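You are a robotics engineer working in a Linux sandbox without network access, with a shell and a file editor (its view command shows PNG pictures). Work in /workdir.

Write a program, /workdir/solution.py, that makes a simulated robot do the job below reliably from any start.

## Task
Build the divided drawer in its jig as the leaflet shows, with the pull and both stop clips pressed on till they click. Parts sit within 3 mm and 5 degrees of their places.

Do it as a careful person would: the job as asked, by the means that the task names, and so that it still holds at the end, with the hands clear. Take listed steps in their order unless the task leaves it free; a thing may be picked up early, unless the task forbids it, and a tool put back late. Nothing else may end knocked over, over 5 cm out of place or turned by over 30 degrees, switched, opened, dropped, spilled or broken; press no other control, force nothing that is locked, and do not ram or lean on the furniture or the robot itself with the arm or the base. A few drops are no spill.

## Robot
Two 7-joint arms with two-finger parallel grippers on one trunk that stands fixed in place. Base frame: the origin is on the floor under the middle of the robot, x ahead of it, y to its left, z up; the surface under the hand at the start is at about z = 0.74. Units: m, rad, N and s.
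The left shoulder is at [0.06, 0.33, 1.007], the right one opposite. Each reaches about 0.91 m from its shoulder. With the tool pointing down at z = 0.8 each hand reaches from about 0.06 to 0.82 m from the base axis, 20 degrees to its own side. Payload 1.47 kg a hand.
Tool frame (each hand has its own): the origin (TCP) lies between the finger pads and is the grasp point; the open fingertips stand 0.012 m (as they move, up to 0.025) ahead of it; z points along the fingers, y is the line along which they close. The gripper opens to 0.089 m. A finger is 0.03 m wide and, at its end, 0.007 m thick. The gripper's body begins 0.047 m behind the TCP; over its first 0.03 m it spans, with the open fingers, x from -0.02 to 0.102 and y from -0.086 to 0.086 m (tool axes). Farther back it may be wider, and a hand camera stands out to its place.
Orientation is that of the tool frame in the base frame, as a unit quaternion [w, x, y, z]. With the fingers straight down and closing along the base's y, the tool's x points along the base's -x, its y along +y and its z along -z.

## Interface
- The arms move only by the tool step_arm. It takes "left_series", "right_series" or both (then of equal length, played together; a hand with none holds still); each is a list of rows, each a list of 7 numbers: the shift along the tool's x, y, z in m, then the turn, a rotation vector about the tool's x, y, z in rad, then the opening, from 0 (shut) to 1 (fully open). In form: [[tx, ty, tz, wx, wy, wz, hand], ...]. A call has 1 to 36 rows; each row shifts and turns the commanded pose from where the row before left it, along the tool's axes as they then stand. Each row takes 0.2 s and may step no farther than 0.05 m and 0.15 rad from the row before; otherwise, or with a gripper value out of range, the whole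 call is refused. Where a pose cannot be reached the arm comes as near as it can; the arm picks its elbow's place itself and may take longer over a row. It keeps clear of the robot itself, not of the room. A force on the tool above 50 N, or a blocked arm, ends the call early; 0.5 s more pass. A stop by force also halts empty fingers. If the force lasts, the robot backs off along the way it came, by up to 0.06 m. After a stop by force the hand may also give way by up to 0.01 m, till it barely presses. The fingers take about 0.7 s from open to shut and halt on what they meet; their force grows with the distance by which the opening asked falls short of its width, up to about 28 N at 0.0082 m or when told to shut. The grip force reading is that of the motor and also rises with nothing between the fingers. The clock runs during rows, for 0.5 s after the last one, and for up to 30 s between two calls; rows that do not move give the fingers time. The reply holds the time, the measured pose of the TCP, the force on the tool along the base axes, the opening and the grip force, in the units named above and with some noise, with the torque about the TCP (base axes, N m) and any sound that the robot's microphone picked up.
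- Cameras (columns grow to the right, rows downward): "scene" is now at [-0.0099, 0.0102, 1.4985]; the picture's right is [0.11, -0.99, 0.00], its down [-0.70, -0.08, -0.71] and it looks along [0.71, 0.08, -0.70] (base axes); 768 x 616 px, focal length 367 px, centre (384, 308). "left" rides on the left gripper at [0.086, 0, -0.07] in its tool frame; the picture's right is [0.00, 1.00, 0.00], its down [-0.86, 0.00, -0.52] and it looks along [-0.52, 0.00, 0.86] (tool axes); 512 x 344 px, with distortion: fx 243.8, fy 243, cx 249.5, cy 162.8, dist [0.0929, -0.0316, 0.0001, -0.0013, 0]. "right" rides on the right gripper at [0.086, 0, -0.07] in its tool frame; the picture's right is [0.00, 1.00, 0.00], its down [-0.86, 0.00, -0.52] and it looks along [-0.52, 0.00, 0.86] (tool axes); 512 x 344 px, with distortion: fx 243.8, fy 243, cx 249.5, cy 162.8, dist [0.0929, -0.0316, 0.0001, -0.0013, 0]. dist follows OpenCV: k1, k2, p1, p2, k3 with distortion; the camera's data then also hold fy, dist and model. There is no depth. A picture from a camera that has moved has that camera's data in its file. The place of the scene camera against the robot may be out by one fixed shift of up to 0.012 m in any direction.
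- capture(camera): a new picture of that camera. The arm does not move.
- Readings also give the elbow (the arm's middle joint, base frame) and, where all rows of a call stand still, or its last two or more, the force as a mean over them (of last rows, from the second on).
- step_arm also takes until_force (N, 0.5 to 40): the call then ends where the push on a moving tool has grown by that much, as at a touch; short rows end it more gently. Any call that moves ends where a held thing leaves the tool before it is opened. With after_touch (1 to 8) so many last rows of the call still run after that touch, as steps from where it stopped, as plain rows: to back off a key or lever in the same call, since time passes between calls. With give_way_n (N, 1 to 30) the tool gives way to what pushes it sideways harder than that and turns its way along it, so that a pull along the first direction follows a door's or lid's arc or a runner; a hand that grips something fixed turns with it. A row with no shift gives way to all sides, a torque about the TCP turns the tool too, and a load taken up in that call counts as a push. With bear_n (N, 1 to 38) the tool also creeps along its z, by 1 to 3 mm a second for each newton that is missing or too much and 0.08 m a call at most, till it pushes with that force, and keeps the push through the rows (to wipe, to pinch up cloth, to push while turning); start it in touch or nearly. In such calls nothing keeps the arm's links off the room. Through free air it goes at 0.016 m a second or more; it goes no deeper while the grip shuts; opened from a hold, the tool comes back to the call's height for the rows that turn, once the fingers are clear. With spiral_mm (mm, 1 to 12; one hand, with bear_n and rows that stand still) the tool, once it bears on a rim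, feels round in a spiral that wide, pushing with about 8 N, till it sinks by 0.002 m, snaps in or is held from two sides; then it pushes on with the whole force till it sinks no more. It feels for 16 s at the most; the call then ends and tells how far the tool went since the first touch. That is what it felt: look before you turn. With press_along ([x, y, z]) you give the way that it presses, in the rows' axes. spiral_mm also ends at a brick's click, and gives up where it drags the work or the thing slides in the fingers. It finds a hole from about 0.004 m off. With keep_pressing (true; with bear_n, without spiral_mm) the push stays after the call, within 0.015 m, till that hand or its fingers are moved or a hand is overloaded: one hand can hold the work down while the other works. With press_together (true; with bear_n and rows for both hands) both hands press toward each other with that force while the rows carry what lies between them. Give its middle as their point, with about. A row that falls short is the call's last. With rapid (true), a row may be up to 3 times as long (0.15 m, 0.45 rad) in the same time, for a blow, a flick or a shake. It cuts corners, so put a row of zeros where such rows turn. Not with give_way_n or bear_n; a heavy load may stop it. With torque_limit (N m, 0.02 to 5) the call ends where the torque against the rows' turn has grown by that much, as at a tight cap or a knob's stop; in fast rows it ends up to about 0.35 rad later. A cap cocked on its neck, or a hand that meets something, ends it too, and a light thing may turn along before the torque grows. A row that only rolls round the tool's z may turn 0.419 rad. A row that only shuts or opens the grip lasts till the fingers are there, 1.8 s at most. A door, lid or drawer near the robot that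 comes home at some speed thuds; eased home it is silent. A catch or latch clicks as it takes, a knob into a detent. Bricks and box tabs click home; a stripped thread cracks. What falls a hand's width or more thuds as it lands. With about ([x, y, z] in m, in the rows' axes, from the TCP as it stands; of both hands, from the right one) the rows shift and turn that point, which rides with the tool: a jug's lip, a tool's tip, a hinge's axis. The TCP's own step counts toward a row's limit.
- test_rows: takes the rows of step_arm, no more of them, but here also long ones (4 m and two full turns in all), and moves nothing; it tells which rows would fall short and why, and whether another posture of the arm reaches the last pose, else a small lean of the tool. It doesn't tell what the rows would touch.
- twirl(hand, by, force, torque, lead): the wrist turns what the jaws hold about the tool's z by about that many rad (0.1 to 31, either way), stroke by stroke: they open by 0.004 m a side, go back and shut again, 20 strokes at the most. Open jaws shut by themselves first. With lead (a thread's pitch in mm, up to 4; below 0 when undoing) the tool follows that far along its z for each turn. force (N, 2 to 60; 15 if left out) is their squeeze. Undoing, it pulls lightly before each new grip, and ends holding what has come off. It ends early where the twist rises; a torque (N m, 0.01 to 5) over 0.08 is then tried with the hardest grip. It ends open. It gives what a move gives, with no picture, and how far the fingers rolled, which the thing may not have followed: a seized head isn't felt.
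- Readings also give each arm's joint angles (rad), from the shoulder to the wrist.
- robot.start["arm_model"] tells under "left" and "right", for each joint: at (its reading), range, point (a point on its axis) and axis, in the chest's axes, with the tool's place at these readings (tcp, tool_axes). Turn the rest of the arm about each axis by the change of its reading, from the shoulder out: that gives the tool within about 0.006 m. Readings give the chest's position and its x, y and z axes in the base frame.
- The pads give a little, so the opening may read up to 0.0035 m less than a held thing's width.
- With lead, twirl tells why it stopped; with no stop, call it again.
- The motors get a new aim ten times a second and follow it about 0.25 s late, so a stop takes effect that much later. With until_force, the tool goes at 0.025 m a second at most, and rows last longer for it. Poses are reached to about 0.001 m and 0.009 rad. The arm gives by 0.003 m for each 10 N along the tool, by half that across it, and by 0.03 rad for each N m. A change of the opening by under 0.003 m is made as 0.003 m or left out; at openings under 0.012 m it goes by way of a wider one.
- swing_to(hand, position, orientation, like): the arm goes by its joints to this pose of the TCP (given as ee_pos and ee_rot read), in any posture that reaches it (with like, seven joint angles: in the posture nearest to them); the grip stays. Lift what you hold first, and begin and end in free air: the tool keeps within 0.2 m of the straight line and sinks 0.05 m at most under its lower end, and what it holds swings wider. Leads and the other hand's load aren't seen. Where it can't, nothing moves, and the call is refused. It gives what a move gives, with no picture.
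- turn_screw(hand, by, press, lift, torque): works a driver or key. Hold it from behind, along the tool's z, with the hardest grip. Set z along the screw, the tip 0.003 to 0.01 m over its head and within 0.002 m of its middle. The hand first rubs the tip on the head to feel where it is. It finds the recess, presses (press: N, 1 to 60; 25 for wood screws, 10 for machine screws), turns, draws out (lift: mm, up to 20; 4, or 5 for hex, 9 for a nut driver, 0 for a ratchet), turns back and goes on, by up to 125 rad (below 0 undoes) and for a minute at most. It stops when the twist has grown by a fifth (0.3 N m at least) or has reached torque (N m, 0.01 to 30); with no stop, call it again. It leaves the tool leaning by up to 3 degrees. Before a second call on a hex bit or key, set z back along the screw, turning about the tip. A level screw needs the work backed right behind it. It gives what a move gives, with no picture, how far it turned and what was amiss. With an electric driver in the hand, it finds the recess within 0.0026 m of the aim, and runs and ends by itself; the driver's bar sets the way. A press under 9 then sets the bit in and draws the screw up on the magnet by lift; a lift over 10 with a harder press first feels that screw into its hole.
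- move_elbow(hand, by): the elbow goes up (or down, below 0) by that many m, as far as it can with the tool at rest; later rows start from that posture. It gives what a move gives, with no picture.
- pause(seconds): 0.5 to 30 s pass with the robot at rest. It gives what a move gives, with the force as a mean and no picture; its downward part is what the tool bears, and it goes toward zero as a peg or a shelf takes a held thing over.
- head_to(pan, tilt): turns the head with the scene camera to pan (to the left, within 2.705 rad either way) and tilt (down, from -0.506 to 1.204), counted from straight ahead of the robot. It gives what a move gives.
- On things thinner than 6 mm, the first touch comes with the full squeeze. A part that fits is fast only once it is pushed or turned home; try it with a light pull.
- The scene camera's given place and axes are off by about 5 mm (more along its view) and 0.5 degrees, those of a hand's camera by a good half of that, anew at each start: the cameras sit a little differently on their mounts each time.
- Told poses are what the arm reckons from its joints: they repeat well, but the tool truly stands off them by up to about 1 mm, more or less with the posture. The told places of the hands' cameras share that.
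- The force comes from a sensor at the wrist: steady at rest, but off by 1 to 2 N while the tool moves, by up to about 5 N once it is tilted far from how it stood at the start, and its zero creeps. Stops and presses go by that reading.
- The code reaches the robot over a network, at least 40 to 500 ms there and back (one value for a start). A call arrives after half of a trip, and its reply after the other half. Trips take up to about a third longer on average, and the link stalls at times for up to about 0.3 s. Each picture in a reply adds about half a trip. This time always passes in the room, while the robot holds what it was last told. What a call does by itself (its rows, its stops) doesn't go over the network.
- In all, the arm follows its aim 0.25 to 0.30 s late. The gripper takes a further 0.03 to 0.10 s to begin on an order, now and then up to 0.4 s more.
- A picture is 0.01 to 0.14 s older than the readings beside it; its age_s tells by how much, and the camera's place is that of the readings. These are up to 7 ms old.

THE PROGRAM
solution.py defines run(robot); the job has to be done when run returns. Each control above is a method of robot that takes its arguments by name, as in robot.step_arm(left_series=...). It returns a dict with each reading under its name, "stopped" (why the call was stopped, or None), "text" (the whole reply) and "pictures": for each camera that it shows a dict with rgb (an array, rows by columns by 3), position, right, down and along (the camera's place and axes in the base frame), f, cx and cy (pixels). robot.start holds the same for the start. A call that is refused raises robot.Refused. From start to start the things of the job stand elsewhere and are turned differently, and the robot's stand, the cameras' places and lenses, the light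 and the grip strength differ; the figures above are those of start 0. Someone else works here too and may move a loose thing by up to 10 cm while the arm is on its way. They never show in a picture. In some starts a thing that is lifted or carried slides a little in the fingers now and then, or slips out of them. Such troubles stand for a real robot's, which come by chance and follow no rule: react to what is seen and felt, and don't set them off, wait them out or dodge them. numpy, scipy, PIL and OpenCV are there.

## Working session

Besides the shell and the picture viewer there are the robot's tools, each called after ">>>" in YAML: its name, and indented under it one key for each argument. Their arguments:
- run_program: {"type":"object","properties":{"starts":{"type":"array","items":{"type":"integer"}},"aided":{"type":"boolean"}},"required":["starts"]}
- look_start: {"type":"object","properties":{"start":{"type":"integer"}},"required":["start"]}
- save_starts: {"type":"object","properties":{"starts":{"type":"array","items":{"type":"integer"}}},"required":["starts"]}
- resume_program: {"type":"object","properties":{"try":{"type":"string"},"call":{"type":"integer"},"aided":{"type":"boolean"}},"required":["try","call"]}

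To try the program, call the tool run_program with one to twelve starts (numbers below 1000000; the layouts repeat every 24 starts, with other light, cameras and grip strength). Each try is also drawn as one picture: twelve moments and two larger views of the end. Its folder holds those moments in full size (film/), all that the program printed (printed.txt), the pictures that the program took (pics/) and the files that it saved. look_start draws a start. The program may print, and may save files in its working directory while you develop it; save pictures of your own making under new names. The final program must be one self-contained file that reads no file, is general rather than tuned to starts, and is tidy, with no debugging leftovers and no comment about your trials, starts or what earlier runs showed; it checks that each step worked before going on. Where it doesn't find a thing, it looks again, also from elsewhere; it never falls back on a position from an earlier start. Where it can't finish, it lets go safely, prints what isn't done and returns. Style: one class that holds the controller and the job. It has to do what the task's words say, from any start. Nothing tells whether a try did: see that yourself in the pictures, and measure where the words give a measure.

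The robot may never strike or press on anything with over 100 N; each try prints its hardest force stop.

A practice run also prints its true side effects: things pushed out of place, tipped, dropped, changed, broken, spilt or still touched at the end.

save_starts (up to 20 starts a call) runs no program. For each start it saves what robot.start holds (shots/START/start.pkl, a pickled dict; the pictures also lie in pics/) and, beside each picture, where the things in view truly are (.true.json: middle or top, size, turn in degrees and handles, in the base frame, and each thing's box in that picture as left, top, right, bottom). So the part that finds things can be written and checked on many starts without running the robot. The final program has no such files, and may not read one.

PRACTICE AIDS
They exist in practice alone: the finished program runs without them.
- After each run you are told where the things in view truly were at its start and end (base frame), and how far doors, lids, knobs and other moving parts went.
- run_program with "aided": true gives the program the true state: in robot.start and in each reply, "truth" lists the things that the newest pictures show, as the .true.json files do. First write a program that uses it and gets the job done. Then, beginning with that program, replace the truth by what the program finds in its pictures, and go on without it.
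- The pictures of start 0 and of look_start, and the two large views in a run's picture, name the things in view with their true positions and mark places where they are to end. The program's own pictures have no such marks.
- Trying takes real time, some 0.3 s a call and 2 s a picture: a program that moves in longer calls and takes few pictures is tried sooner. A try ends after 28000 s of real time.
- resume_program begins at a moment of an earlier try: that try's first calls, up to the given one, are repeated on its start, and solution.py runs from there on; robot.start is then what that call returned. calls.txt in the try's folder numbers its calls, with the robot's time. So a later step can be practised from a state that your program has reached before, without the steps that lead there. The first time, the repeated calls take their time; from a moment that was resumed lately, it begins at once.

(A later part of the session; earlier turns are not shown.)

```bash
cd /workdir && wc -l src/* && cat src/a0_head.py src/a1_init.py src/b_shape.py
```

```text
  165 src/a0_head.py
   48 src/a1_init.py
  104 src/b_shape.py
   61 src/c_arm.py
  152 src/d_move.py
  305 src/e_plan.py
  109 src/f_view.py
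  155 src/g_fit.py
  115 src/h_survey.py
  210 src/i_find.py
  181 src/m_job.py
  115 src/n_job.py
 1720 total
"""Builds the divided drawer in its jig, with two arms, three cameras and the sense of touch.

Poses are 4 x 4 matrices in the base frame and lengths are metres, except in the tables of boxes,
which are in millimetres. A part's frame has its origin in the middle of its foot, x along its
length and z up. The jig's frame lies on the bench under the middle of the drawer, x to the back.
"""
import itertools
from contextlib import suppress

import cv2
import numpy as np
from numpy.linalg import inv, norm
from scipy import ndimage
from scipy.spatial import cKDTree
from scipy.spatial.transform import Rotation

MM = 0.001
HANDS = ("left", "right")
BENCH = 0.74
FULL_OPENING = 0.0888
PARTITION = 0.004
TURN_STEP = np.radians(0.5)
MATCH = 0.65

# Boxes are (x from, x to, y from, y to, z from, z to) and count for both signs of x.
# A shape is its solid boxes less its hollow ones.
WALL = [(0, 150, -8, 8, 0, 68)]
WALL_SLOTS = [(39.1, 47.9, 0, 8, 0, 68), (129.3, 138.7, 4, 8, 0, 68), (128.3, 139.7, 0, 4, 0, 68)]
SHAPES = {
    "bottom": ([(0, 105, -150, 150, 0, 7), (0, 89, -150, 150, 0, 13.5)], []),
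    "felt": ([(0, 87.3, -126.6, 126.6, 13.6, 13.7)], []),
    "front": (WALL, WALL_SLOTS + [(0, 25.5, -8, 8, 65, 68)]),
    "back": (WALL, WALL_SLOTS + [(76.5, 101.5, -8, 8, 65, 68)]),
    "side": ([(0, 89, -6, 6, 0, 61), (89, 92.7, -4.4, 4.4, 0, 61), (92.7, 96.5, -5.3, 5.3, 0, 61)],
             [(27.1, 35.9, 1.2, 6, 0, 61)]),
    "short divider": ([(0, 96, -4, 4, 0, 42)], [(26.75, 36.25, -4, 4, 20, 42)]),
    "long divider": ([(0, 132, -4, 4, 0, 42)], [(38.75, 48.25, -4, 4, 0, 22)]),
    "bin": ([(0, 37.7, -24.8, 24.8, 3, 44), (0, 35.5, -22.5, 22.5, 0, 3)], [(2, 35.5, -22.5, 22.5, 3, 44)]),
    "pull": ([(0, 25, -21, 21, 0, 14)], [(0, 25, 1.5, 18, 0, 11), (0, 25, -18, -1.5, 0, 11)]),
    "clip": ([(0, 12, -11.5, 11.5, 0, 14), (0, 12, -4, 4, 14, 28)], [(0, 12, -8.5, 8.5, 0, 11)]),
    "jig": ([(0, 121, -166, 166, 0, 5), (56, 121, 151, 166, 0, 21), (56, 121, -166, -151, 0, 21),
             (106, 121, 81, 166, 0, 21), (106, 121, -166, -81, 0, 21)], []),
    "rack": ([(0, 65, -24, 24, -4, 0), (45, 65, -24, 24, 0, 18.5)], []),
    "sheet": ([(0, 210, 0, 0.1, 0, 300)], []),
    "leaflet": ([(0, 215, -5, 12, 0, 310)], []),
    "bench": ([(0, 2000, -2000, 2000, -500, 0)], []),
    "trunk": ([(0, 50, -80, 20, 0, 850), (255, 405, -15, 135, 0, 330)], []),
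}
PANELS = ("front", "back", "side", "short divider", "long divider")
PRESS_POINTS = {"pull": (0, 9.75, 14), "clip": (0, 0, 28)}
PULL_SEAMS = (-1.5, -18.3)
# Roll and pitch (degrees) at which the loose parts can lie on the bench.
RESTS = {"bin": ((0, 0), (90, 0), (180, 0), (0, 90)), "clip": ((0, 0), (119, 0), (0, 90)),
         "pull": ((0, 0), (90, 0), (-90, 0), (180, 0), (0, 90))}
SYMMETRIC = ("short divider", "long divider", "bin", "clip")

# The leaflet's steps: name, shape, colour, place in the jig (mm, mm, mm, degrees), and how far
# the part has to go down (mm) from where it first meets the others.
STEPS = [
    ("back", "back", "pale", (97, 0, 7, 90), 14),
    ("front", "front", "white", (-97, 0, 7, -90), 14),
    ("left side", "side", "pale", (0, 134, 13.7, 180), 61.3),
    ("right side", "side", "pale", (0, -134, 13.7, 0), 61.3),
    ("right short divider", "short divider", "brown", (0, -43.5, 13.7, 0), 61.3),
    ("left short divider", "short divider", "brown", (0, 43.5, 13.7, 0), 61.3),
    ("far long divider", "long divider", "brown", (31.5, 0, 13.7, 90), 61.3),
    ("near long divider", "long divider", "brown", (-31.5, 0, 13.7, 90), 61.3),
    ("green bin", "bin", "green", (62.2, 87.7, 13.7, 90), 61.3),
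    ("yellow bin", "bin", "yellow", (62.2, 0, 13.7, 90), 61.3),
    ("blue bin", "bin", "blue", (62.2, -87.7, 13.7, 90), 61.3),
    ("pull", "pull", "white", (-106.75, 0, 61, -90), 14),
    ("left clip", "clip", "orange", (97, 89, 61, 90), 14),
    ("right clip", "clip", "orange", (97, -89, 61, 90), 14),
]

# Colours against the bench's, as logarithms: red over green, blue over green and brightness; the direction
# (degrees) in which the first two vary most; and how much they vary along it, across it and in brightness.
COLOURS = {
    "bench": (0, 0, -0.03, 115, 0.03, 0.012, 0.16),
    "beech": (0.1, -0.12, -0.5, 115, 0.055, 0.025, 0.32),
    "pale": (0.06, -0.16, -0.17, 117, 0.12, 0.018, 0.27),
    "white": (-0.04, 0.105, -0.1, 120, 0.04, 0.014, 0.25),
    "brown": (0.23, -0.18, -0.67, 123, 0.11, 0.03, 0.33),
    "felt": (-0.12, 0.07, -0.3, 110, 0.03, 0.018, 0.18),
    "green": (-0.46, -0.31, -0.75, 30, 0.17, 0.09, 0.45),
    "yellow": (0.15, -0.95, -0.32, 96, 0.35, 0.07, 0.3),
    "blue": (-0.42, 0.45, -0.63, 139, 0.17, 0.06, 0.42),
    "orange": (0.36, -0.62, -0.13, 118, 0.24, 0.06, 0.22),
    "finger": (0.03, -0.03, -1.25, 120, 0.06, 0.03, 0.3),
}

# The outline of a finger as its camera sees it: edges from the middle of the pad's end, anticlockwise.
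FINGER_EDGES = [((7.05, 14, -27), (7.05, 14, -12)), ((15.15, 7.03, -17), (15.15, 7.03, -3)),
                ((14.7, 6.3, -1.2), (14.7, 2.7, -1.2)), ((11, 0.13, -0.57), (-11, 0.13, -0.57)),
                ((-15.4, 0.15, -5), (-15.4, 0.15, -28))]

# What lies behind the fingers, in the tool's frame: palm, body, wrist, plug, camera and its stalk.
HAND_BODY = [(-25, 35, -55, 55, -60, -44), (-41, 41, -55, 55, -150, -58), (-41, 41, -41, 41, -240, -150),
             (-60, -40, -21, 21, -121, -77), (69, 113, -24, 24, -100, -63), (40, 70, -12, 12, -135, -85)]


def shift(x=0.0, y=0.0, z=0.0):
    pose = np.eye(4)
    pose[:3, 3] = x, y, z
    return pose


def twist(vector):
    pose = np.eye(4)
    pose[:3, :3] = cv2.Rodrigues(np.asarray(vector, float))[0]
    return pose


def turn(axis, degrees):
    return twist(np.eye(3)["xyz".index(axis)] * np.radians(degrees))


def rotation_vector(pose):
    return Rotation.from_matrix(pose[:3, :3]).as_rotvec()


def carry(pose, points):
    return points @ np.swapaxes(pose[..., :3, :3], -1, -2) + pose[..., None, :3, 3]


def unit(vectors):
    return vectors / (norm(vectors, axis=-1, keepdims=True) + 1e-12)


def nudges(frame, steps):
    """Motions by these steps (a shift and a rotation vector each) along and about a frame's axes."""
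    poses = np.tile(np.eye(4), (len(steps), 1, 1))
    poses[:, :3, :3], poses[:, :3, 3] = Rotation.from_rotvec(steps[:, 3:]).as_matrix(), steps[:, :3]
    return frame @ poses @ inv(frame)


def spread(x, y, z, roll=0.0, pitch=0.0, yaw=0.0):
    """How far a pose may be off, from millimetres and degrees."""
    return np.r_[np.array([x, y, z]) * MM, np.radians([roll, pitch, yaw])] + 1e-7


def heading(pose):
    return np.degrees(np.arctan2(pose[1, 0], pose[0, 0]))


def tilt(pose):
    return np.degrees(np.arccos(np.clip(pose[2, 2], -1, 1)))


def other_hand(hand):
    return HANDS[hand == "left"]


class Record:
    """A few named values."""

    def __init__(self, **values):
        vars(self).update(values)


class Setback(Exception):
    """A step did not work; the message says how."""


class DrawerBuilder:
    """The controller of both arms, and the job."""

    def __init__(self, robot):
        self.robot = robot
        self.now = robot.start
        self.arms = {hand: self.read_arm(hand) for hand in HANDS}
        self.aim = {hand: self.tool(hand) for hand in HANDS}
        self.opening = {hand: self.width(hand) for hand in HANDS}
        self.mounts = {camera: np.eye(4) for camera in HANDS + ("scene",)}
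        self.cameras = {hand: inv(self.aim[hand]) @ self.camera_pose(robot.start["pictures"][hand]) for hand in HANDS}
        self.shapes = {kind: self.make_shape(*boxes) for kind, boxes in SHAPES.items()}
        self.shapes["pull"].edges = np.vstack([self.shapes["pull"].edges,
                                               np.array([[(-25, y, 14), (25, y, 14)] for y in PULL_SEAMS]) * MM])
        self.skins = {}
        self.clicks = 0
        self.bare = np.array([(x, y, 0.1) for x in np.arange(0.45, 0.8, 0.02) for y in np.arange(-0.55, 0.55, 0.02)])
        self.balance = {}
        self.chance = np.random.default_rng(0)
        self.jig = self.overview = None
        self.fixtures = []
        self.add_fixture("bench", shift(z=BENCH))
        self.add_fixture("trunk", shift(z=BENCH) @ turn("z", -90))
        self.parts = [Record(name=name, kind=kind, colour=colour, drop=drop * MM, pose=None, hand=None, grip=None,
                             grasp=None, seen=None, stood=None, seems=None, planned=None,
                             place=shift(x * MM, y * MM, z * MM) @ turn("z", yaw), done=False)
                      for name, kind, colour, (x, y, z, yaw), drop in STEPS]

    def add_fixture(self, kind, pose):
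        self.fixtures.append(Record(name=kind, kind=kind, pose=pose, hand=None))
        return self.fixtures[-1]

    # ------------------------------------------------------------------ readings

    def tool(self, hand):
        w, x, y, z = self.now[hand + "_ee_rot"]
        pose = shift(*self.now[hand + "_ee_pos"])
        pose[:3, :3] = Rotation.from_quat([x, y, z, w]).as_matrix()
        return pose

    def joints(self, hand):
        return np.array(self.now[hand + "_joint angles"])

    def force(self, hand):
        return np.array(self.now[hand + "_ft_force"])

    def width(self, hand):
        return self.now[hand + "_grip_width"]

    # ------------------------------------------------------------------ shapes and room

    @staticmethod
    def box_skin(boxes, spacing):
        """Points all over the faces of boxes."""
        points = []
        for box in boxes:
            lines = [np.linspace(a, b, int((b - a) / spacing) + 2) for a, b in box.reshape(3, 2)]
            grid = np.stack(np.meshgrid(*lines, indexing="ij"), -1).reshape(-1, 3)
            points.append(grid[((grid == box[0::2]) | (grid == box[1::2])).any(1)])
        return np.vstack(points)

    def make_shape(self, solid, hollow):
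        """The boxes that fill a shape, points on its skin, and the ends of its edges."""
        solid, hollow = ([np.array(box) * MM for a, b, *rest in boxes for box in ((a, b, *rest), (-b, -a, *rest))]
                         for boxes in (solid, hollow))
        cuts = [np.unique([box[2 * k:2 * k + 2] for box in solid + hollow]) for k in range(3)]
        middles = np.stack(np.meshgrid(*[(c[1:] + c[:-1]) / 2 for c in cuts], indexing="ij"), -1)
        filled = np.zeros(middles.shape[:3], bool)
        for boxes, value in ((solid, True), (hollow, False)):
            for box in boxes:
                filled[((middles > box[0::2]) & (middles < box[1::2])).all(-1)] = value
        cells = []
        for j, k in np.ndindex(filled.shape[1:]):
            for run, in ndimage.find_objects(ndimage.label(filled[:, j, k])[0]):
                cells.append([*cuts[0][[run.start, run.stop]], *cuts[1][j:j + 2], *cuts[2][k:k + 2]])
        edges = []
        for axis in range(3):
            first, second = (axis + 1) % 3, (axis + 2) % 3
            padded = np.pad(filled.transpose(axis, first, second), ((0, 0), (1, 1), (1, 1))).astype(int)
            count = padded[:, 1:, 1:] + padded[:, :-1, 1:] + padded[:, 1:, :-1] + padded[:, :-1, :-1]
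            for j, k in np.ndindex(count.shape[1:]):
                for run, in ndimage.find_objects(ndimage.label(count[:, j, k] % 2)[0]):
                    edges.append([np.roll([end, cuts[first][j], cuts[second][k]], axis)
                                  for end in cuts[axis][[run.start, run.stop]]])
        shape = self.block(np.array(cells))
        shape.skin, shape.edges = self.box_skin(shape.cells, max(0.014, shape.size.max() / 25)), np.array(edges)
        return shape

    @staticmethod
    def block(cells):
        low, high = cells[:, 0::2].min(0), cells[:, 1::2].max(0)
        return Record(cells=cells, size=high - low, middle=(low + high) / 2)

    @staticmethod
    def fingertip(opening):
        """How far the fingertips stand ahead of the TCP."""
        return np.sqrt(0.055 ** 2 - (opening / 2 - 0.009) ** 2) - 0.0299

    def finger_boxes(self, opening):
        tip, half = self.fingertip(opening) / MM, opening / 2 / MM
        boxes = [(-15.6, 15.6, half, half + 7, tip - 38, tip), (-9.5, 9.5, half, half + 13, tip - 40, tip - 9),
                 (-10, 10, half, half + 19, tip - 60, tip - 37), (-10, 10, half, half + 33, -45, -25),
                 (-12, 12, 10, min(half + 52, 87), -60, -32)]
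        return np.array([box for a, b, c, d, e, f in boxes for box in ((a, b, c, d, e, f), (a, b, -d, -c, e, f))]) * MM

    def hand_skin(self, opening):
        key = round(opening / MM)
        if key not in self.skins:
            self.skins[key] = np.vstack([self.box_skin(self.finger_boxes(key * MM), 0.008),
                                         self.box_skin(np.array(HAND_BODY) * MM, 0.014)])
        return self.skins[key]

    def things(self, but=None):
        """All that stands on the bench, as far as it is known."""
        return [thing for thing in self.fixtures + self.parts
                if thing.pose is not None and thing.hand is None and thing is not but]

    def obstacles(self, hand):
        """All that a hand has to keep off: the things on the bench, the other hand and its load."""
        other = other_hand(hand)
        self.shapes[other] = self.block(np.vstack([self.finger_boxes(self.width(other)), np.array(HAND_BODY) * MM]))
        load = [Record(kind=part.kind, pose=self.tool(other) @ part.grip) for part in self.parts if part.hand == other]
        return self.things() + load + [Record(kind=other, pose=self.tool(other))]

    def middle(self, thing, pose=None):
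        return carry(thing.pose if pose is None else pose, self.shapes[thing.kind].middle[None])[0]

    def clearance(self, kind, pose, things):
        return self.gaps(carry(pose, self.shapes[kind].skin), things).min()

    def gaps(self, points, things, reach=0.06):
        """Each point's distance from the nearest of the things, up to reach."""
        gaps = np.full(len(points), reach)
        middle, extent = (points.max(0) + points.min(0)) / 2, np.ptp(points, axis=0) / 2
        for thing in things:
            shape, spin, origin = self.shapes[thing.kind], thing.pose[:3, :3], thing.pose[:3, 3]
            half = shape.size / 2 + reach
            if (np.abs((middle - origin) @ spin - shape.middle) > half + extent @ np.abs(spin)).any():
                continue
            local = (points - origin) @ spin
            near = (np.abs(local - shape.middle) < half).all(1)
            if near.any():
                outside = np.maximum(shape.cells[:, 0::2] - local[near, None], local[near, None] - shape.cells[:, 1::2])
                gaps[near] = np.minimum(gaps[near], norm(np.maximum(outside, 0), axis=2).min(1))
        return gaps

    def is_clear(self, hand, joints, tool, points, things, margin):
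        """Whether the forearm, and these points that ride with the tool, keep off the things."""
        pivots = self.forward(hand, joints)[1]
        arm = np.vstack([np.linspace(pivots[3], pivots[4], 8), pivots[6]])
        return (self.gaps(carry(tool, points), things, margin).min() >= margin
                and self.gaps(arm, [thing for thing in things if thing.kind != "trunk"], 0.06).min() >= 0.06)
```

```bash
cd /workdir && cat src/c_arm.py src/d_move.py
```

```text
    # ------------------------------------------------------------------ kinematics

    def read_arm(self, hand):
        start = self.robot.start
        model = start["arm_model"][hand]
        chest = shift(*start["chest position"])
        chest[:3, :3] = np.transpose(start["chest axes"])
        tool = shift(*model["tcp"])
        tool[:3, :3] = Rotation.from_matrix(np.transpose(model["tool_axes"])).as_matrix()
        tool = chest @ tool
        points, axes = carry(chest, np.array(model["point"])), np.array(model["axis"]) @ chest[:3, :3].T
        wrist = carry(inv(tool), points)[4]
        return Record(at=np.array(model["at"]), limits=np.transpose(model["range"]) + [[0.09], [-0.09]], tool=tool,
                      points=points, axes=axes / norm(axes, axis=1, keepdims=True), shoulder=points[0],
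                      length=-wrist[2], offset=norm(wrist[:2]),
                      span=norm(points[3] - points[0]) + norm(points[4] - points[3]) - 0.011)

    def forward(self, hand, joints):
        """The tool's pose, and a point on each joint's axis and its direction."""
        arm = self.arms[hand]
        spin, offset, points, axes = np.eye(3), np.zeros(3), np.empty((7, 3)), np.empty((7, 3))
        for k in range(7):
            points[k], axes[k] = spin @ arm.points[k] + offset, spin @ arm.axes[k]
            spin = spin @ cv2.Rodrigues(arm.axes[k] * (joints[k] - arm.at[k]))[0]
            offset = points[k] - spin @ arm.points[k]
        whole = shift(*offset)
        whole[:3, :3] = spin
        return whole @ arm.tool, points, axes

    def slack(self, hand, tool):
        """How much farther the arm could comfortably stretch."""
        arm = self.arms[hand]
        flange = tool[:3, 3] - arm.length * tool[:3, 2] - arm.shoulder
        ahead = flange @ tool[:3, 2]
        return arm.span - np.hypot(ahead, norm(flange - ahead * tool[:3, 2]) - arm.offset)

    def solve(self, hand, tool, seed=None):
        """Joint angles for a pose with the elbow as upright as may be, or None."""
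        arm = self.arms[hand]
        low, high = arm.limits
        if self.slack(hand, tool) < -0.003:
            return None
        if seed is None:
            flange = tool[:3, 3] - arm.length * tool[:3, 2] - arm.shoulder
            seed = np.array([-np.arctan2(flange[1], flange[0]), 0.3, 0, 1.5, 0, 1, 0])
            rest = inv(self.forward(hand, seed)[0]) @ tool
            seed[6] = -np.arctan2(rest[1, 0] - rest[0, 1], rest[0, 0] + rest[1, 1])
        joints = np.clip(seed, low, high)
        for _ in range(60):
            now, points, axes = self.forward(hand, joints)
            error = np.r_[tool[:3, 3] - now[:3, 3], 0.3 * rotation_vector(tool @ inv(now)), -0.003 * joints[2]]
            slopes = np.vstack([np.cross(axes, now[:3, 3] - points).T, 0.3 * axes.T, 0.003 * np.eye(7)[2]])
            for _ in range(2):
                step = np.linalg.solve(slopes.T @ slopes + 1e-5 * np.eye(7), slopes.T @ error)
                slopes[:, ((joints <= low) & (step < 0)) | ((joints >= high) & (step > 0))] = 0
            joints = np.clip(joints + step / max(1, np.abs(step).max() / 0.3), low, high)
            if np.abs(step).max() < 0.002:
                break
        easy = abs(joints[2]) < 0.9 and abs(joints[4]) < 2.2 and -1.4 < joints[5] < 2.4
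        return joints if easy and norm(error[:6]) < MM else None

    # ------------------------------------------------------------------ motion

    def held(self, hand):
        return next((part for part in self.parts if part.hand == hand), None)

    def load(self, hand):
        """Points on the hand and on what it holds, in the tool's frame."""
        part = self.held(hand)
        points = self.hand_skin(self.width(hand))
        return points if part is None else np.vstack([points, carry(part.grip, self.shapes[part.kind].skin)])

    def holds(self, hand, grasp):
        return -min(0.0035, grasp.width / 2) < self.width(hand) - grasp.width < 0.0035

    def heed(self, hand, reply):
        """Takes in the reply to a move, and returns why it stopped early, if it did."""
        self.now = reply
        self.clicks += any(sound in str(reply.get("heard")) for sound in ("snap", "click"))
        if reply["stopped"]:
            self.aim[hand] = self.tool(hand)
        for part in self.parts:
            if part.hand and self.opening[part.hand] == 0 and self.width(part.hand) < part.grasp.width / 2:
                part.seen = self.tool(part.hand) @ part.grip
                part.hand = part.pose = None
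                raise Setback(f"the {part.name} slipped out of the fingers")
        return reply["stopped"]

    def follow(self, hand, poses, pace, rest=0, **options):
        """Moves the tool in straight lines through poses, then waits `rest` rows. Returns why it stopped, if it did."""
        grip, rows = min(self.opening[hand] / FULL_OPENING, 1.0), []
        for start, end in zip([self.aim[hand]] + poses, poses):
            way, spin = (end - start)[:3, 3], rotation_vector(inv(start) @ end)
            count = max(1, int(np.ceil(max(norm(way) / pace, norm(spin) / 0.1) - 1e-6)))
            rows += [np.r_[way @ (start @ twist(spin * k / count))[:3, :3] / count, spin / count, grip].tolist()
                     for k in range(count)]
        rows += [[0.0] * 6 + [grip]] * rest
        for first in range(0, len(rows), 36):
            if self.heed(hand, self.robot.step_arm(**{hand + "_series": rows[first:first + 36]}, **options)):
                return self.now["stopped"]
        self.aim[hand] = poses[-1]
        return None

    def glide(self, hand, pose=None, opening=None, pace=0.015, **options):
        if opening is not None:
            self.opening[hand] = opening
        return self.follow(hand, [self.aim[hand] if pose is None else pose], pace, **options)

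    def lift(self, hand, height, **options):
        return self.glide(hand, shift(z=height) @ self.aim[hand], **options)

    def settle(self, hand, pose):
        """Brings the measured pose as near to this one as the arm's steps allow."""
        self.glide(hand, pose, rest=2)
        for _ in range(3):
            tool = self.tool(hand)
            way = np.round(0.92 * (pose - tool)[:3, 3] / MM) * MM
            spin = np.round(0.92 * rotation_vector(pose @ inv(tool)) / TURN_STEP) * TURN_STEP
            if not (way.any() or spin.any()):
                break
            aim = twist(spin) @ self.aim[hand]
            aim[:3, 3] = self.aim[hand][:3, 3] + way
            self.glide(hand, aim, rest=2)

    def route(self, hand, start, end, points, things, splits=2):
        """Postures to swing through from one posture to another, clear of all things, or None."""
        path = np.linspace(start, end, int(np.abs(end - start).max() / 0.06) + 3)
        tools = np.array([self.forward(hand, joints)[0] for joints in path])
        places = tools[:, :3, 3]
        astray = norm(places - np.linspace(places[0], places[-1], len(path)), axis=1).max()
        sag = places[[0, -1], 2].min() - places[:, 2].min()
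        margin = np.clip(min(self.gaps(carry(tool, points), things).min() for tool in tools[[0, -1]]) - 0.003, MM, 0.02)
        if astray < 0.25 and sag < 0.07 and all(
                self.is_clear(hand, joints, tool, points, things, margin) for joints, tool in zip(path, tools)):
            return [end] if astray < 0.15 and sag < 0.035 else list(np.linspace(start, end, 4)[1:])
        inward = (self.arms[hand].shoulder - places.mean(0)) * [1, 1, 0]
        for up, back, share in itertools.product((0.02, 0.08, 0.16), (0.03, 0.1), (0.5, 0, 1)) if splits else ():
            k = round(share * (len(path) - 1))
            middle = shift(*inward / norm(inward) * back) @ tools[k]
            middle[2, 3] = places[[0, k, -1], 2].max() + up
            between = self.solve(hand, middle, path[k])
            if between is not None and self.is_clear(hand, between, middle, points, things, 0.025):
                first = self.route(hand, start, between, points, things, splits - 1)
                second = first and self.route(hand, between, end, points, things, splits - 1)
                if second:
                    return first + second
        return None

    def swing(self, hand, pose, seed=None):
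        """Takes the tool to a pose in free air, by the joints."""
        end = self.solve(hand, pose, seed)
        if end is None:
            raise Setback(f"the {hand} arm does not reach that far")
        route = self.route(hand, self.joints(hand), end, self.load(hand), self.obstacles(hand))
        if route is None:
            self.heed(hand, self.robot.move_elbow(hand=hand, by=0.15))
            route = self.route(hand, self.joints(hand), end, self.load(hand), self.obstacles(hand))
        if route is None:
            raise Setback(f"the {hand} arm finds no free way")
        for joints in route:
            goal = pose if joints is route[-1] else self.forward(hand, joints)[0]
            if self.held(hand) and self.carry_leg(hand, joints, goal) or self.swing_leg(hand, joints, goal):
                raise Setback(f"the {hand} arm was stopped on its way")

    def carry_leg(self, hand, joints, pose):
        """Covers a swing's way in rows, which is gentler on a load."""
        path = np.linspace(self.joints(hand), joints, 40)
        tools = [self.forward(hand, between)[0] for between in path]
        steps = [max(norm((b - a)[:3, 3]) / 0.025, norm(rotation_vector(inv(a) @ b)) / 0.1) for a, b in zip(tools, tools[1:])]
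        count = int(np.ceil(1.1 * sum(steps)))
        shares = np.interp(np.linspace(0, sum(steps), count + 1)[1:-1], np.cumsum([0] + steps), np.linspace(0, 1, 40))
        return self.follow(hand, [self.forward(hand, path[0] + share * (joints - path[0]))[0] for share in shares] + [pose], 0.03)

    def swing_leg(self, hand, joints, pose):
        """One swing; while it is refused, the same way is covered piece by piece in straight lines."""
        if np.abs(self.joints(hand) - joints).max() < 0.4 and norm((self.tool(hand) - pose)[:3, 3]) < 0.004:
            return self.glide(hand, pose) if self.aim[hand] is not pose else None
        x, y, z, w = Rotation.from_matrix(pose[:3, :3]).as_quat().tolist()
        for between in np.linspace(self.joints(hand), joints, 6)[1:]:
            try:
                reply = self.robot.swing_to(hand=hand, position=pose[:3, 3].tolist(), orientation=[w, x, y, z],
                                            like=joints.tolist())
            except self.robot.Refused:
                if self.glide(hand, self.forward(hand, between)[0], pace=0.025):
                    return self.now["stopped"]
            else:
                self.aim[hand] = pose
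                return self.heed(hand, reply)
        return self.glide(hand, pose)

    def rise(self, hand):
        top = self.overhead(hand, self.aim[hand], self.load(hand))
        if norm((top - self.aim[hand])[:3, 3]) > 0.004:
            self.glide(hand, top)

    def travel(self, hand, pose, seed=None, opening=None):
        """Up, across and down to a pose, with the other arm out of the way."""
        self.park(other_hand(hand))
        near = norm((pose - self.aim[hand])[:3, 3]) < 0.02 and norm(rotation_vector(inv(pose) @ self.aim[hand])) < 0.25
        if not near:
            self.rise(hand)
            self.swing(hand, self.overhead(hand, pose, self.load(hand)), seed)
        if self.glide(hand, pose, opening, rest=1):
            raise Setback(f"the {hand} arm was stopped on its way down")

    def park(self, hand):
        """Draws an arm back beside its shoulder, out of the other's way and out of the head's view."""
        side = 1 if hand == "left" else -1
        pose = shift(*self.arms[hand].shoulder + [0.14, 0.22 * side, 0.045]) @ turn("z", 20 * side) @ turn("x", 180)
        if norm((pose - self.aim[hand])[:3, 3]) > 0.01:
            self.rise(hand)
            self.swing(hand, pose)
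```

```bash
cd /workdir && cat src/e_plan.py
```

```text
    # ------------------------------------------------------------------ planning

    def overhead(self, hand, tool, points):
        """A pose above the tool's, drawn in till it can be reached, that clears a whole drawer."""
        lowest = carry(tool, points)[:, 2].min()
        pose = shift(z=max(0.0, BENCH + 0.105 - lowest)) @ tool
        inward = (self.arms[hand].shoulder - pose[:3, 3]) * [1, 1, 0]
        while self.slack(hand, pose) < 0 and norm(pose[:3, 3] - tool[:3, 3]) < 0.3:
            pose = shift(*inward / norm(inward) * 0.005) @ pose
        return pose

    def site(self, part, pose, things, rise=0.035, cost=0.0, slant=0, rest=None):
        """A pose at which a part is to be taken up or, if it has a `rest` to come to, let go."""
        itself = [] if rest is not None else [Record(name=part.name, kind=part.kind, pose=pose)]
        return Record(part=part, pose=pose, rest=rest, others=things, things=things + itself, rise=rise, cost=cost,
                      slant=slant, known={})

    def access(self, hand, grasp, site):
        """Joint angles at a site, if the hand can come down to it and go up again, loaded or not."""
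        key = hand, id(grasp)
        if key not in site.known:
            site.known[key] = self.try_access(hand, grasp, site), grasp
        return site.known[key][0]

    @staticmethod
    def backed_off(tool, distance):
        """A tool pose moved up as steeply as the faces between its fingers allow."""
        return shift(*unit([0, 0, 1] - tool[2, 1] * tool[:3, 1]) * distance) @ tool

    def try_access(self, hand, grasp, site):
        tool = site.pose @ (grasp.approach if site.rest is None else grasp.pose)
        above = self.backed_off(tool, site.rise)
        if min(self.slack(hand, tool), self.slack(hand, above)) < 0:
            return None
        opened, shut = self.hand_skin(grasp.opening), self.hand_skin(grasp.width)
        if (self.gaps(carry(tool, opened), site.things, 0.002).min() < 0.0018
                or self.gaps(carry(tool, shut), site.others, 0.002).min() < 0.0012):
            return None
        joints = self.solve(hand, tool)
        if joints is None or not self.is_clear(hand, joints, tool, opened, site.things, 0.0018):
            return None
        loaded = np.vstack([opened, carry(inv(grasp.pose), self.shapes[site.part.kind].skin)])
        top = self.overhead(hand, above, loaded)
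        raised = self.solve(hand, top, joints)
        if raised is None or np.abs(raised - joints).max() > 0.9:
            return None
        for share in (0.3, 0.6, 1):
            pose = shift(*(top - above)[:3, 3] * share) @ above
            if not self.is_clear(hand, raised, pose, loaded, site.others, 0.005):
                return None
        return joints

    def grasp_pose(self, facing, lean, offset, top, depth, width):
        """A tool pose with the camera toward `facing` and the pads `depth` below `top`, their middle at `offset`."""
        angle, tip = np.radians(abs(lean)), self.fingertip(width)
        corner = tip * np.sin(angle) - 0.0156 * np.cos(angle)
        middle = corner + (min(0.0312 * np.cos(angle), depth / np.tan(angle + 1e-9)) - depth * np.tan(angle)) / 2
        height = top - depth + tip * np.cos(angle) + 0.0156 * np.sin(angle)
        return turn("z", facing) @ shift(offset - np.sign(lean) * middle, 0, height) @ turn("y", -lean) @ turn("x", 180)

    def grasps(self, part):
        """Ways to take an upright part from above, the easiest first. The `final` ones suit the drawer."""
        outline = self.shapes[part.kind].skin
        top, leans, skews = outline[:, 2].max(), (0, 10, 20, 30, 40, 45), (0, -15, 15, -25, 25)
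        # Each kind: facing, spare opening, depths (mm), leans, offsets (mm), skews, and whether it suits the drawer.
        if part.kind in PANELS:
            kinds = [(0, 16, (31, 21), leans, (0, 20, 40, 60, 88), (0,), True)]
        elif part.kind == "clip":
            kinds = [(90, 12, (12.2,), leans, (0,), (0,), True), (0, 12, (11,), leans, (0, 8), (0,), False)]
        else:
            depths = (30,) if part.kind == "bin" else (11.8,)
            kinds = [(facing, 14, depths, leans + (55,), (0, 12, 24), skews, False) for facing in (0, 90)]
            kinds.append((90, 14, (26, 19), leans[:-1], (0,), (0,), True) if part.kind == "bin"
                         else (0, 14, depths, leans, (0,), (0,), True))
        found = []
        for facing, spare, depths, leans, offsets, skews, final in kinds:
            for depth in depths:
                between = outline[outline[:, 2] > top - depth * MM]
                low, high = between.min(0), between.max(0)
                length, width = (high - low)[[1, 0] if facing else [0, 1]]
                if part.kind == "bin" and final:
                    width = PARTITION
                base = shift(*(low + high)[:2] / 2)
                for flip, lean, offset, skew in itertools.product((0, 180), leans, offsets, skews):
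                    if offset * MM <= max(length / 2 - 0.012, 0.012):
                        held = base @ self.grasp_pose(facing + flip, lean, -offset * MM, top, depth * MM, width)
                        cost = lean / 40 + offset / 40 + (depths[0] - depth) / 12 + abs(skew) / 10 - spare / 10
                        found.append(Record(pose=held, approach=base @ turn("z", skew) @ inv(base) @ held, width=width,
                                            opening=min(width + (spare + abs(skew) / 2) * MM, FULL_OPENING),
                                            cost=cost, final=final))
        return sorted(found, key=lambda grasp: grasp.cost)

    def free_grasps(self, part, poses):
        """Grasps across a part from any side that keep the hand off the bench at all of these poses, the best first."""
        shape, found = self.shapes[part.kind], []
        spacing = 0.002 if part.kind in PRESS_POINTS else 0.004
        skin = self.box_skin(shape.cells, spacing)
        frames = [shift(*shape.middle) @ spin for spin in (turn("z", 90), np.eye(4), turn("x", 90))]
        for frame in frames[:2] if part.kind == "clip" else frames:
            local = carry(inv(frame), skin)
            width = np.ptp(local[:, 1])
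            if width > 0.078 or max(abs((pose @ frame)[2, 1]) for pose in poses) > 0.8:
                continue
            faces = [local[side * local[:, 1] > width / 2 - MM] for side in (-1, 1)]
            for angle, flip in itertools.product(range(0, 360, 5 if len(poses) > 1 else 15), (0, 180)):
                spin = turn("y", angle) @ turn("z", flip)
                if max((pose @ frame @ spin)[2, 2] for pose in poses) < -0.35:
                    found += self.grasps_along(frame @ spin, [face @ spin[:3, :3] for face in faces], width, spacing, poses)
        return sorted(found, key=lambda grasp: grasp.cost)

    def grasps_along(self, frame, faces, width, spacing, poses):
        """Grasps with the tool turned as the frame, in which two opposite faces are given as points."""
        points, opening = np.vstack(faces), min(width + 0.014, FULL_OPENING)
        extent = min(np.abs(points[:, 0]).max() + 0.008, 0.09)
        hand = np.vstack([self.hand_skin(opening)[::7], self.box_skin(self.finger_boxes(width), 1)])
        heights = [(carry(pose @ frame, hand)[:, 2].min() - BENCH, (pose @ frame)[2, :3]) for pose in poses]
        found = []
        for offset in np.linspace(-extent, extent, 13):
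            strips = [face[np.abs(face[:, 0] - offset) < 0.0156] for face in faces]
            for depth in np.arange(0.006, 0.03, 0.002) if min(map(len, strips)) else ():
                tip = np.vstack(strips)[:, 2].min() + depth
                place = np.array([offset, 0, tip - self.fingertip(width)])
                if min(lowest + up @ place for lowest, up in heights) < 0.002:
                    continue
                pads = [strip[strip[:, 2] < tip] for strip in strips]
                area = min(len(np.unique(np.round(pad[:, ::2] / spacing), axis=0)) for pad in pads) * spacing ** 2
                if area > 6e-5:
                    pose = frame @ shift(*place)
                    lean = max(tilt(there @ pose @ turn("x", 180)) for there in poses)
                    cost = 1e-4 / area + abs(np.vstack(pads)[:, 0].mean()) / 0.04 + lean / 40
                    found.append(Record(pose=pose, approach=pose, width=width, opening=opening, cost=cost))
        return found

    def seats(self, part, things):
        """Sites at which the part may be let go in the drawer; a far wall may be set in aslant."""
        place, rise = self.jig.pose @ part.place, part.drop + 0.008
        seats = [self.site(part, place @ turn("z", flip), things, rise, rest=place @ turn("z", flip))
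                 for flip in ((0, 180) if part.kind in SYMMETRIC else (0,))]
        if part.kind == "back":
            seats += [self.site(part, place @ shift(y=0.0072) @ turn("x", -slant) @ shift(y=-0.008), things, rise,
                                1 + slant / 4, slant, place) for slant in range(4, 19, 2)]
        return seats

    def best_move(self, start, grasps, goals):
        """The cheapest choice of hand, grasp and goal that works at both ends."""
        best = None
        for grasp, goal in sorted(itertools.product(grasps, goals), key=lambda pair: pair[0].cost + pair[1].cost):
            if best and grasp.cost + goal.cost >= best.cost:
                break
            for hand in HANDS:
                if (start.known.get((hand, id(grasp)), [True])[0] is None or self.access(hand, grasp, goal) is None
                        or self.access(hand, grasp, start) is None):
                    continue
                ends = np.array([self.access(hand, grasp, site) for site in (start, goal)])
                cost = (grasp.cost + goal.cost + 0.1 * np.ptp(ends[:, 6]) + 0.5 * np.abs(ends[:, 2]).sum()
                        + 0.6 * np.maximum(1.1 - ends[:, 3], 0).sum() + 2 * np.maximum(ends[:, 3] - 2.7, 0).sum())
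                if best is None or cost < best.cost:
                    best = Record(hand=hand, grasp=grasp, start=start, goal=goal, cost=cost, final=False, then=None)
        return best

    def resting(self, kind, place, yaw, roll=0, pitch=0):
        """The pose of a part that touches the bench with its middle over a place."""
        shape = self.shapes[kind]
        pose = turn("z", yaw) @ turn("y", pitch) @ turn("x", roll) @ shift(*-shape.middle)
        return shift(place[0], place[1], BENCH - carry(pose, shape.skin)[:, 2].min()) @ pose

    def free_places(self, part, things):
        """Places on the bare bench with room for the part: roomy ones between the arms first."""
        room = min(norm(self.shapes[part.kind].size[:2]) / 2, 0.046)
        places = np.c_[self.bare[:, :2], np.full(len(self.bare), BENCH + 0.004)]
        gaps = self.gaps(places, [thing for thing in things if thing.kind != "bench"], 0.13)
        spare = np.minimum(gaps, self.bare[:, 2]) - room
        between = (self.arms["left"].shoulder + self.arms["right"].shoulder)[:2] / 2 + [0.45, 0]
        chosen = []
        for k in np.argsort(norm(places[:, :2] - between, axis=1) - 3 * np.minimum(spare, 0.03) - 3 * gaps):
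            if spare[k] > 0.005 and all(norm(places[k] - other) > 0.06 for other in chosen):
                chosen.append(places[k])
        return chosen[:60 if part.kind in PANELS else 24]

    def berths(self, part, place, things, releases):
        """Sites at a place for each way of turning the part. It is let go at each (roll, pitch); the first is its rest."""
        solids, sites = [thing for thing in things if thing.kind != "bench"], []
        for yaw in range(0, 360, 30):
            rest = self.resting(part.kind, place, yaw, *releases[0])
            ends = carry(rest, self.shapes[part.kind].skin[[0, -1]])
            if self.clearance(part.kind, rest, solids) > 0.008 and all(map(self.is_on_bench, ends)):
                sites += [self.site(part, self.resting(part.kind, place, yaw, *release), things, rest=rest,
                                    cost=norm(np.subtract(release, releases[0])) / 15) for release in releases]
        return sites

    def usable(self, grasps, site, count):
        """The first few grasps that some hand can make at a site, no two nearly the same."""
        chosen = []
        for grasp in grasps:
            if (len(chosen) < count and all(np.abs(grasp.approach - other.approach)[:3].dot([1, 1, 1, 10]).max() > 0.05
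                                            for other in chosen)
                    and any(self.access(hand, grasp, site) is not None for hand in HANDS)):
                chosen.append(grasp)
        return chosen

    def set_down(self, start, grasps, places, releases, later, onward):
        """A move to one of the places, such that `onward` finds a way on from there among the `later` things."""
        grasps = self.usable(grasps, start, 10)
        for place in places if grasps else []:
            goals, thens = [], {}
            for goal in self.berths(start.part, place, start.others, releases):
                if id(goal.rest) not in thens:
                    thens[id(goal.rest)] = onward(self.site(start.part, goal.rest, later))
                if thens[id(goal.rest)]:
                    goal.cost += thens[id(goal.rest)].cost
                    goals.append(goal)
            move = self.best_move(start, grasps, goals)
            if move:
                return move
        return None

    def righting(self, part, pose):
        """Grasps by which one hand can stand a fallen part up, and the tilts at which it may let go."""
        roll = np.sign(pose[2, 1]) * (part.kind == "clip")
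        releases = [(0, 0)] + [(roll * degrees, 0) for degrees in (20, 25) if roll]
        grasps = [grasp for release in releases
                  for grasp in self.free_grasps(part, [pose, self.resting(part.kind, pose[:2, 3], 0, *release)])]
        return sorted(grasps, key=lambda grasp: grasp.cost), releases

    def next_move(self, part, things, later=None):
        """The part's next move: into the drawer, or else to where it can go on from, now or among `later` things."""
        things, then = ([thing for thing in group if thing.name != part.name] for group in (things, later or things))
        start, seats, grasps = self.site(part, part.pose, things), self.seats(part, then), self.grasps(part)
        finals = [grasp for grasp in grasps if grasp.final]
        move = tilt(part.pose) < 4 and not later and self.best_move(start, finals, seats)
        if move:
            move.final = True
            return move

        def to_drawer(site):
            return self.best_move(site, finals, seats)

        places = self.free_places(part, things + then)
        move = tilt(part.pose) < 15 and self.set_down(start, grasps, places, [(0, 0)], then, to_drawer)
        if not move:
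            grasps, releases = self.righting(part, part.pose)
            move = self.set_down(start, grasps, places, releases, then, to_drawer)
        if move or part.kind in PANELS:
            return move or self.passing_move(start, finals, places, to_drawer)
        return self.tumbling_move(start, places, then)

    def tumbling_move(self, start, places, later):
        """A move that leaves a loose part lying where one hand can stand it up."""
        part = start.part
        rests = [(side * roll, side * pitch) for roll, pitch in RESTS[part.kind][1:] for side in (1, -1)]
        for rest in sorted(rests, key=lambda rest: -self.resting(part.kind, (0, 0), 0, *rest)[2, :3] @ part.pose[2, :3]):
            pose = self.resting(part.kind, (0, 0), 0, *rest)
            onward = self.righting(part, pose)[0][:12]
            move = onward and self.set_down(start, self.free_grasps(part, [part.pose, pose]), places, [rest], later,
                                            lambda site: next(iter(self.usable(onward, site, 1)), None))
            if move:
                return move
        return None

    def passing_move(self, start, finals, places, onward):
        """A move in which one hand picks up a fallen panel, and the other takes it over and stands it on the bench."""
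        part = start.part
        firsts = self.usable([grasp for grasp in self.free_grasps(part, [part.pose]) if abs(grasp.pose[0, 3]) > 0.025], start, 40)
        seconds = [grasp for grasp in finals if grasp.pose[2, 2] < -0.9]
        pairs = sorted(itertools.product(firsts, seconds), key=lambda pair: pair[0].cost + pair[1].cost)
        trees, goals = {}, None
        for first, second in pairs:
            tree = trees.setdefault(id(first), cKDTree(carry(first.pose, self.hand_skin(first.opening))))
            if tree.query(carry(second.pose, self.hand_skin(second.opening + 0.01)), distance_upper_bound=0.03)[0].min() < 0.03:
                continue
            if goals is None:
                berths = (goal for place in places for goal in self.berths(part, place, start.others, [(0, 0)]))
                goals = list(itertools.islice((goal for goal in berths if onward(self.site(part, goal.rest, start.others))), 40))
            for hand in (hand for hand in HANDS if self.access(hand, first, start) is not None):
                goal = next((goal for goal in goals if self.access(other_hand(hand), second, goal) is not None), None)
                meeting = goal and self.meeting(start, {hand: first, other_hand(hand): second})
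                if meeting is not None:
                    then = Record(hand=other_hand(hand), grasp=second, goal=goal)
                    return Record(hand=hand, grasp=first, start=start, meeting=meeting, then=then, final=False)
        return None

    def meeting(self, start, grasps):
        """A pose in the air at which each hand can hold a part by its grasp and draw back, or None."""
        middle = (self.arms["left"].shoulder + self.arms["right"].shoulder) / 2
        poses = [shift(*middle + [ahead, 0, 0]) @ turn("z", yaw) @ turn("x", roll)
                 for ahead in (0.4, 0.48) for yaw in (0, 180, 30, 210, -30, 150) for roll in range(0, 360, 15)]

        def awkwardness(pose):
            left, right = ((pose @ grasps[hand].pose)[:3, 2] for hand in HANDS)
            return max(left @ [0, 0.7, 0.7], right @ [0, -0.7, 0.7])

        for pose in sorted(poses, key=awkwardness)[:8]:
            tools = [(hand, pose @ grasps[hand].pose @ shift(z=-back)) for hand in HANDS for back in (0, 0.08)]
            postures = [self.solve(hand, tool) for hand, tool in tools]
            if all(joints is not None and self.is_clear(hand, joints, tool, self.hand_skin(FULL_OPENING), start.others, 0.03)
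                   for (hand, tool), joints in zip(tools, postures)):
                return pose
        return None

    def things_before(self, part):
        """The bench as it will be when a part's turn comes."""
        earlier = list(itertools.takewhile(lambda other: other is not part, self.parts))
        built = [Record(name=other.name, kind=other.kind, pose=self.jig.pose @ other.place) for other in earlier]
        return built + [thing for thing in self.things() if all(thing is not other for other in earlier)]
```

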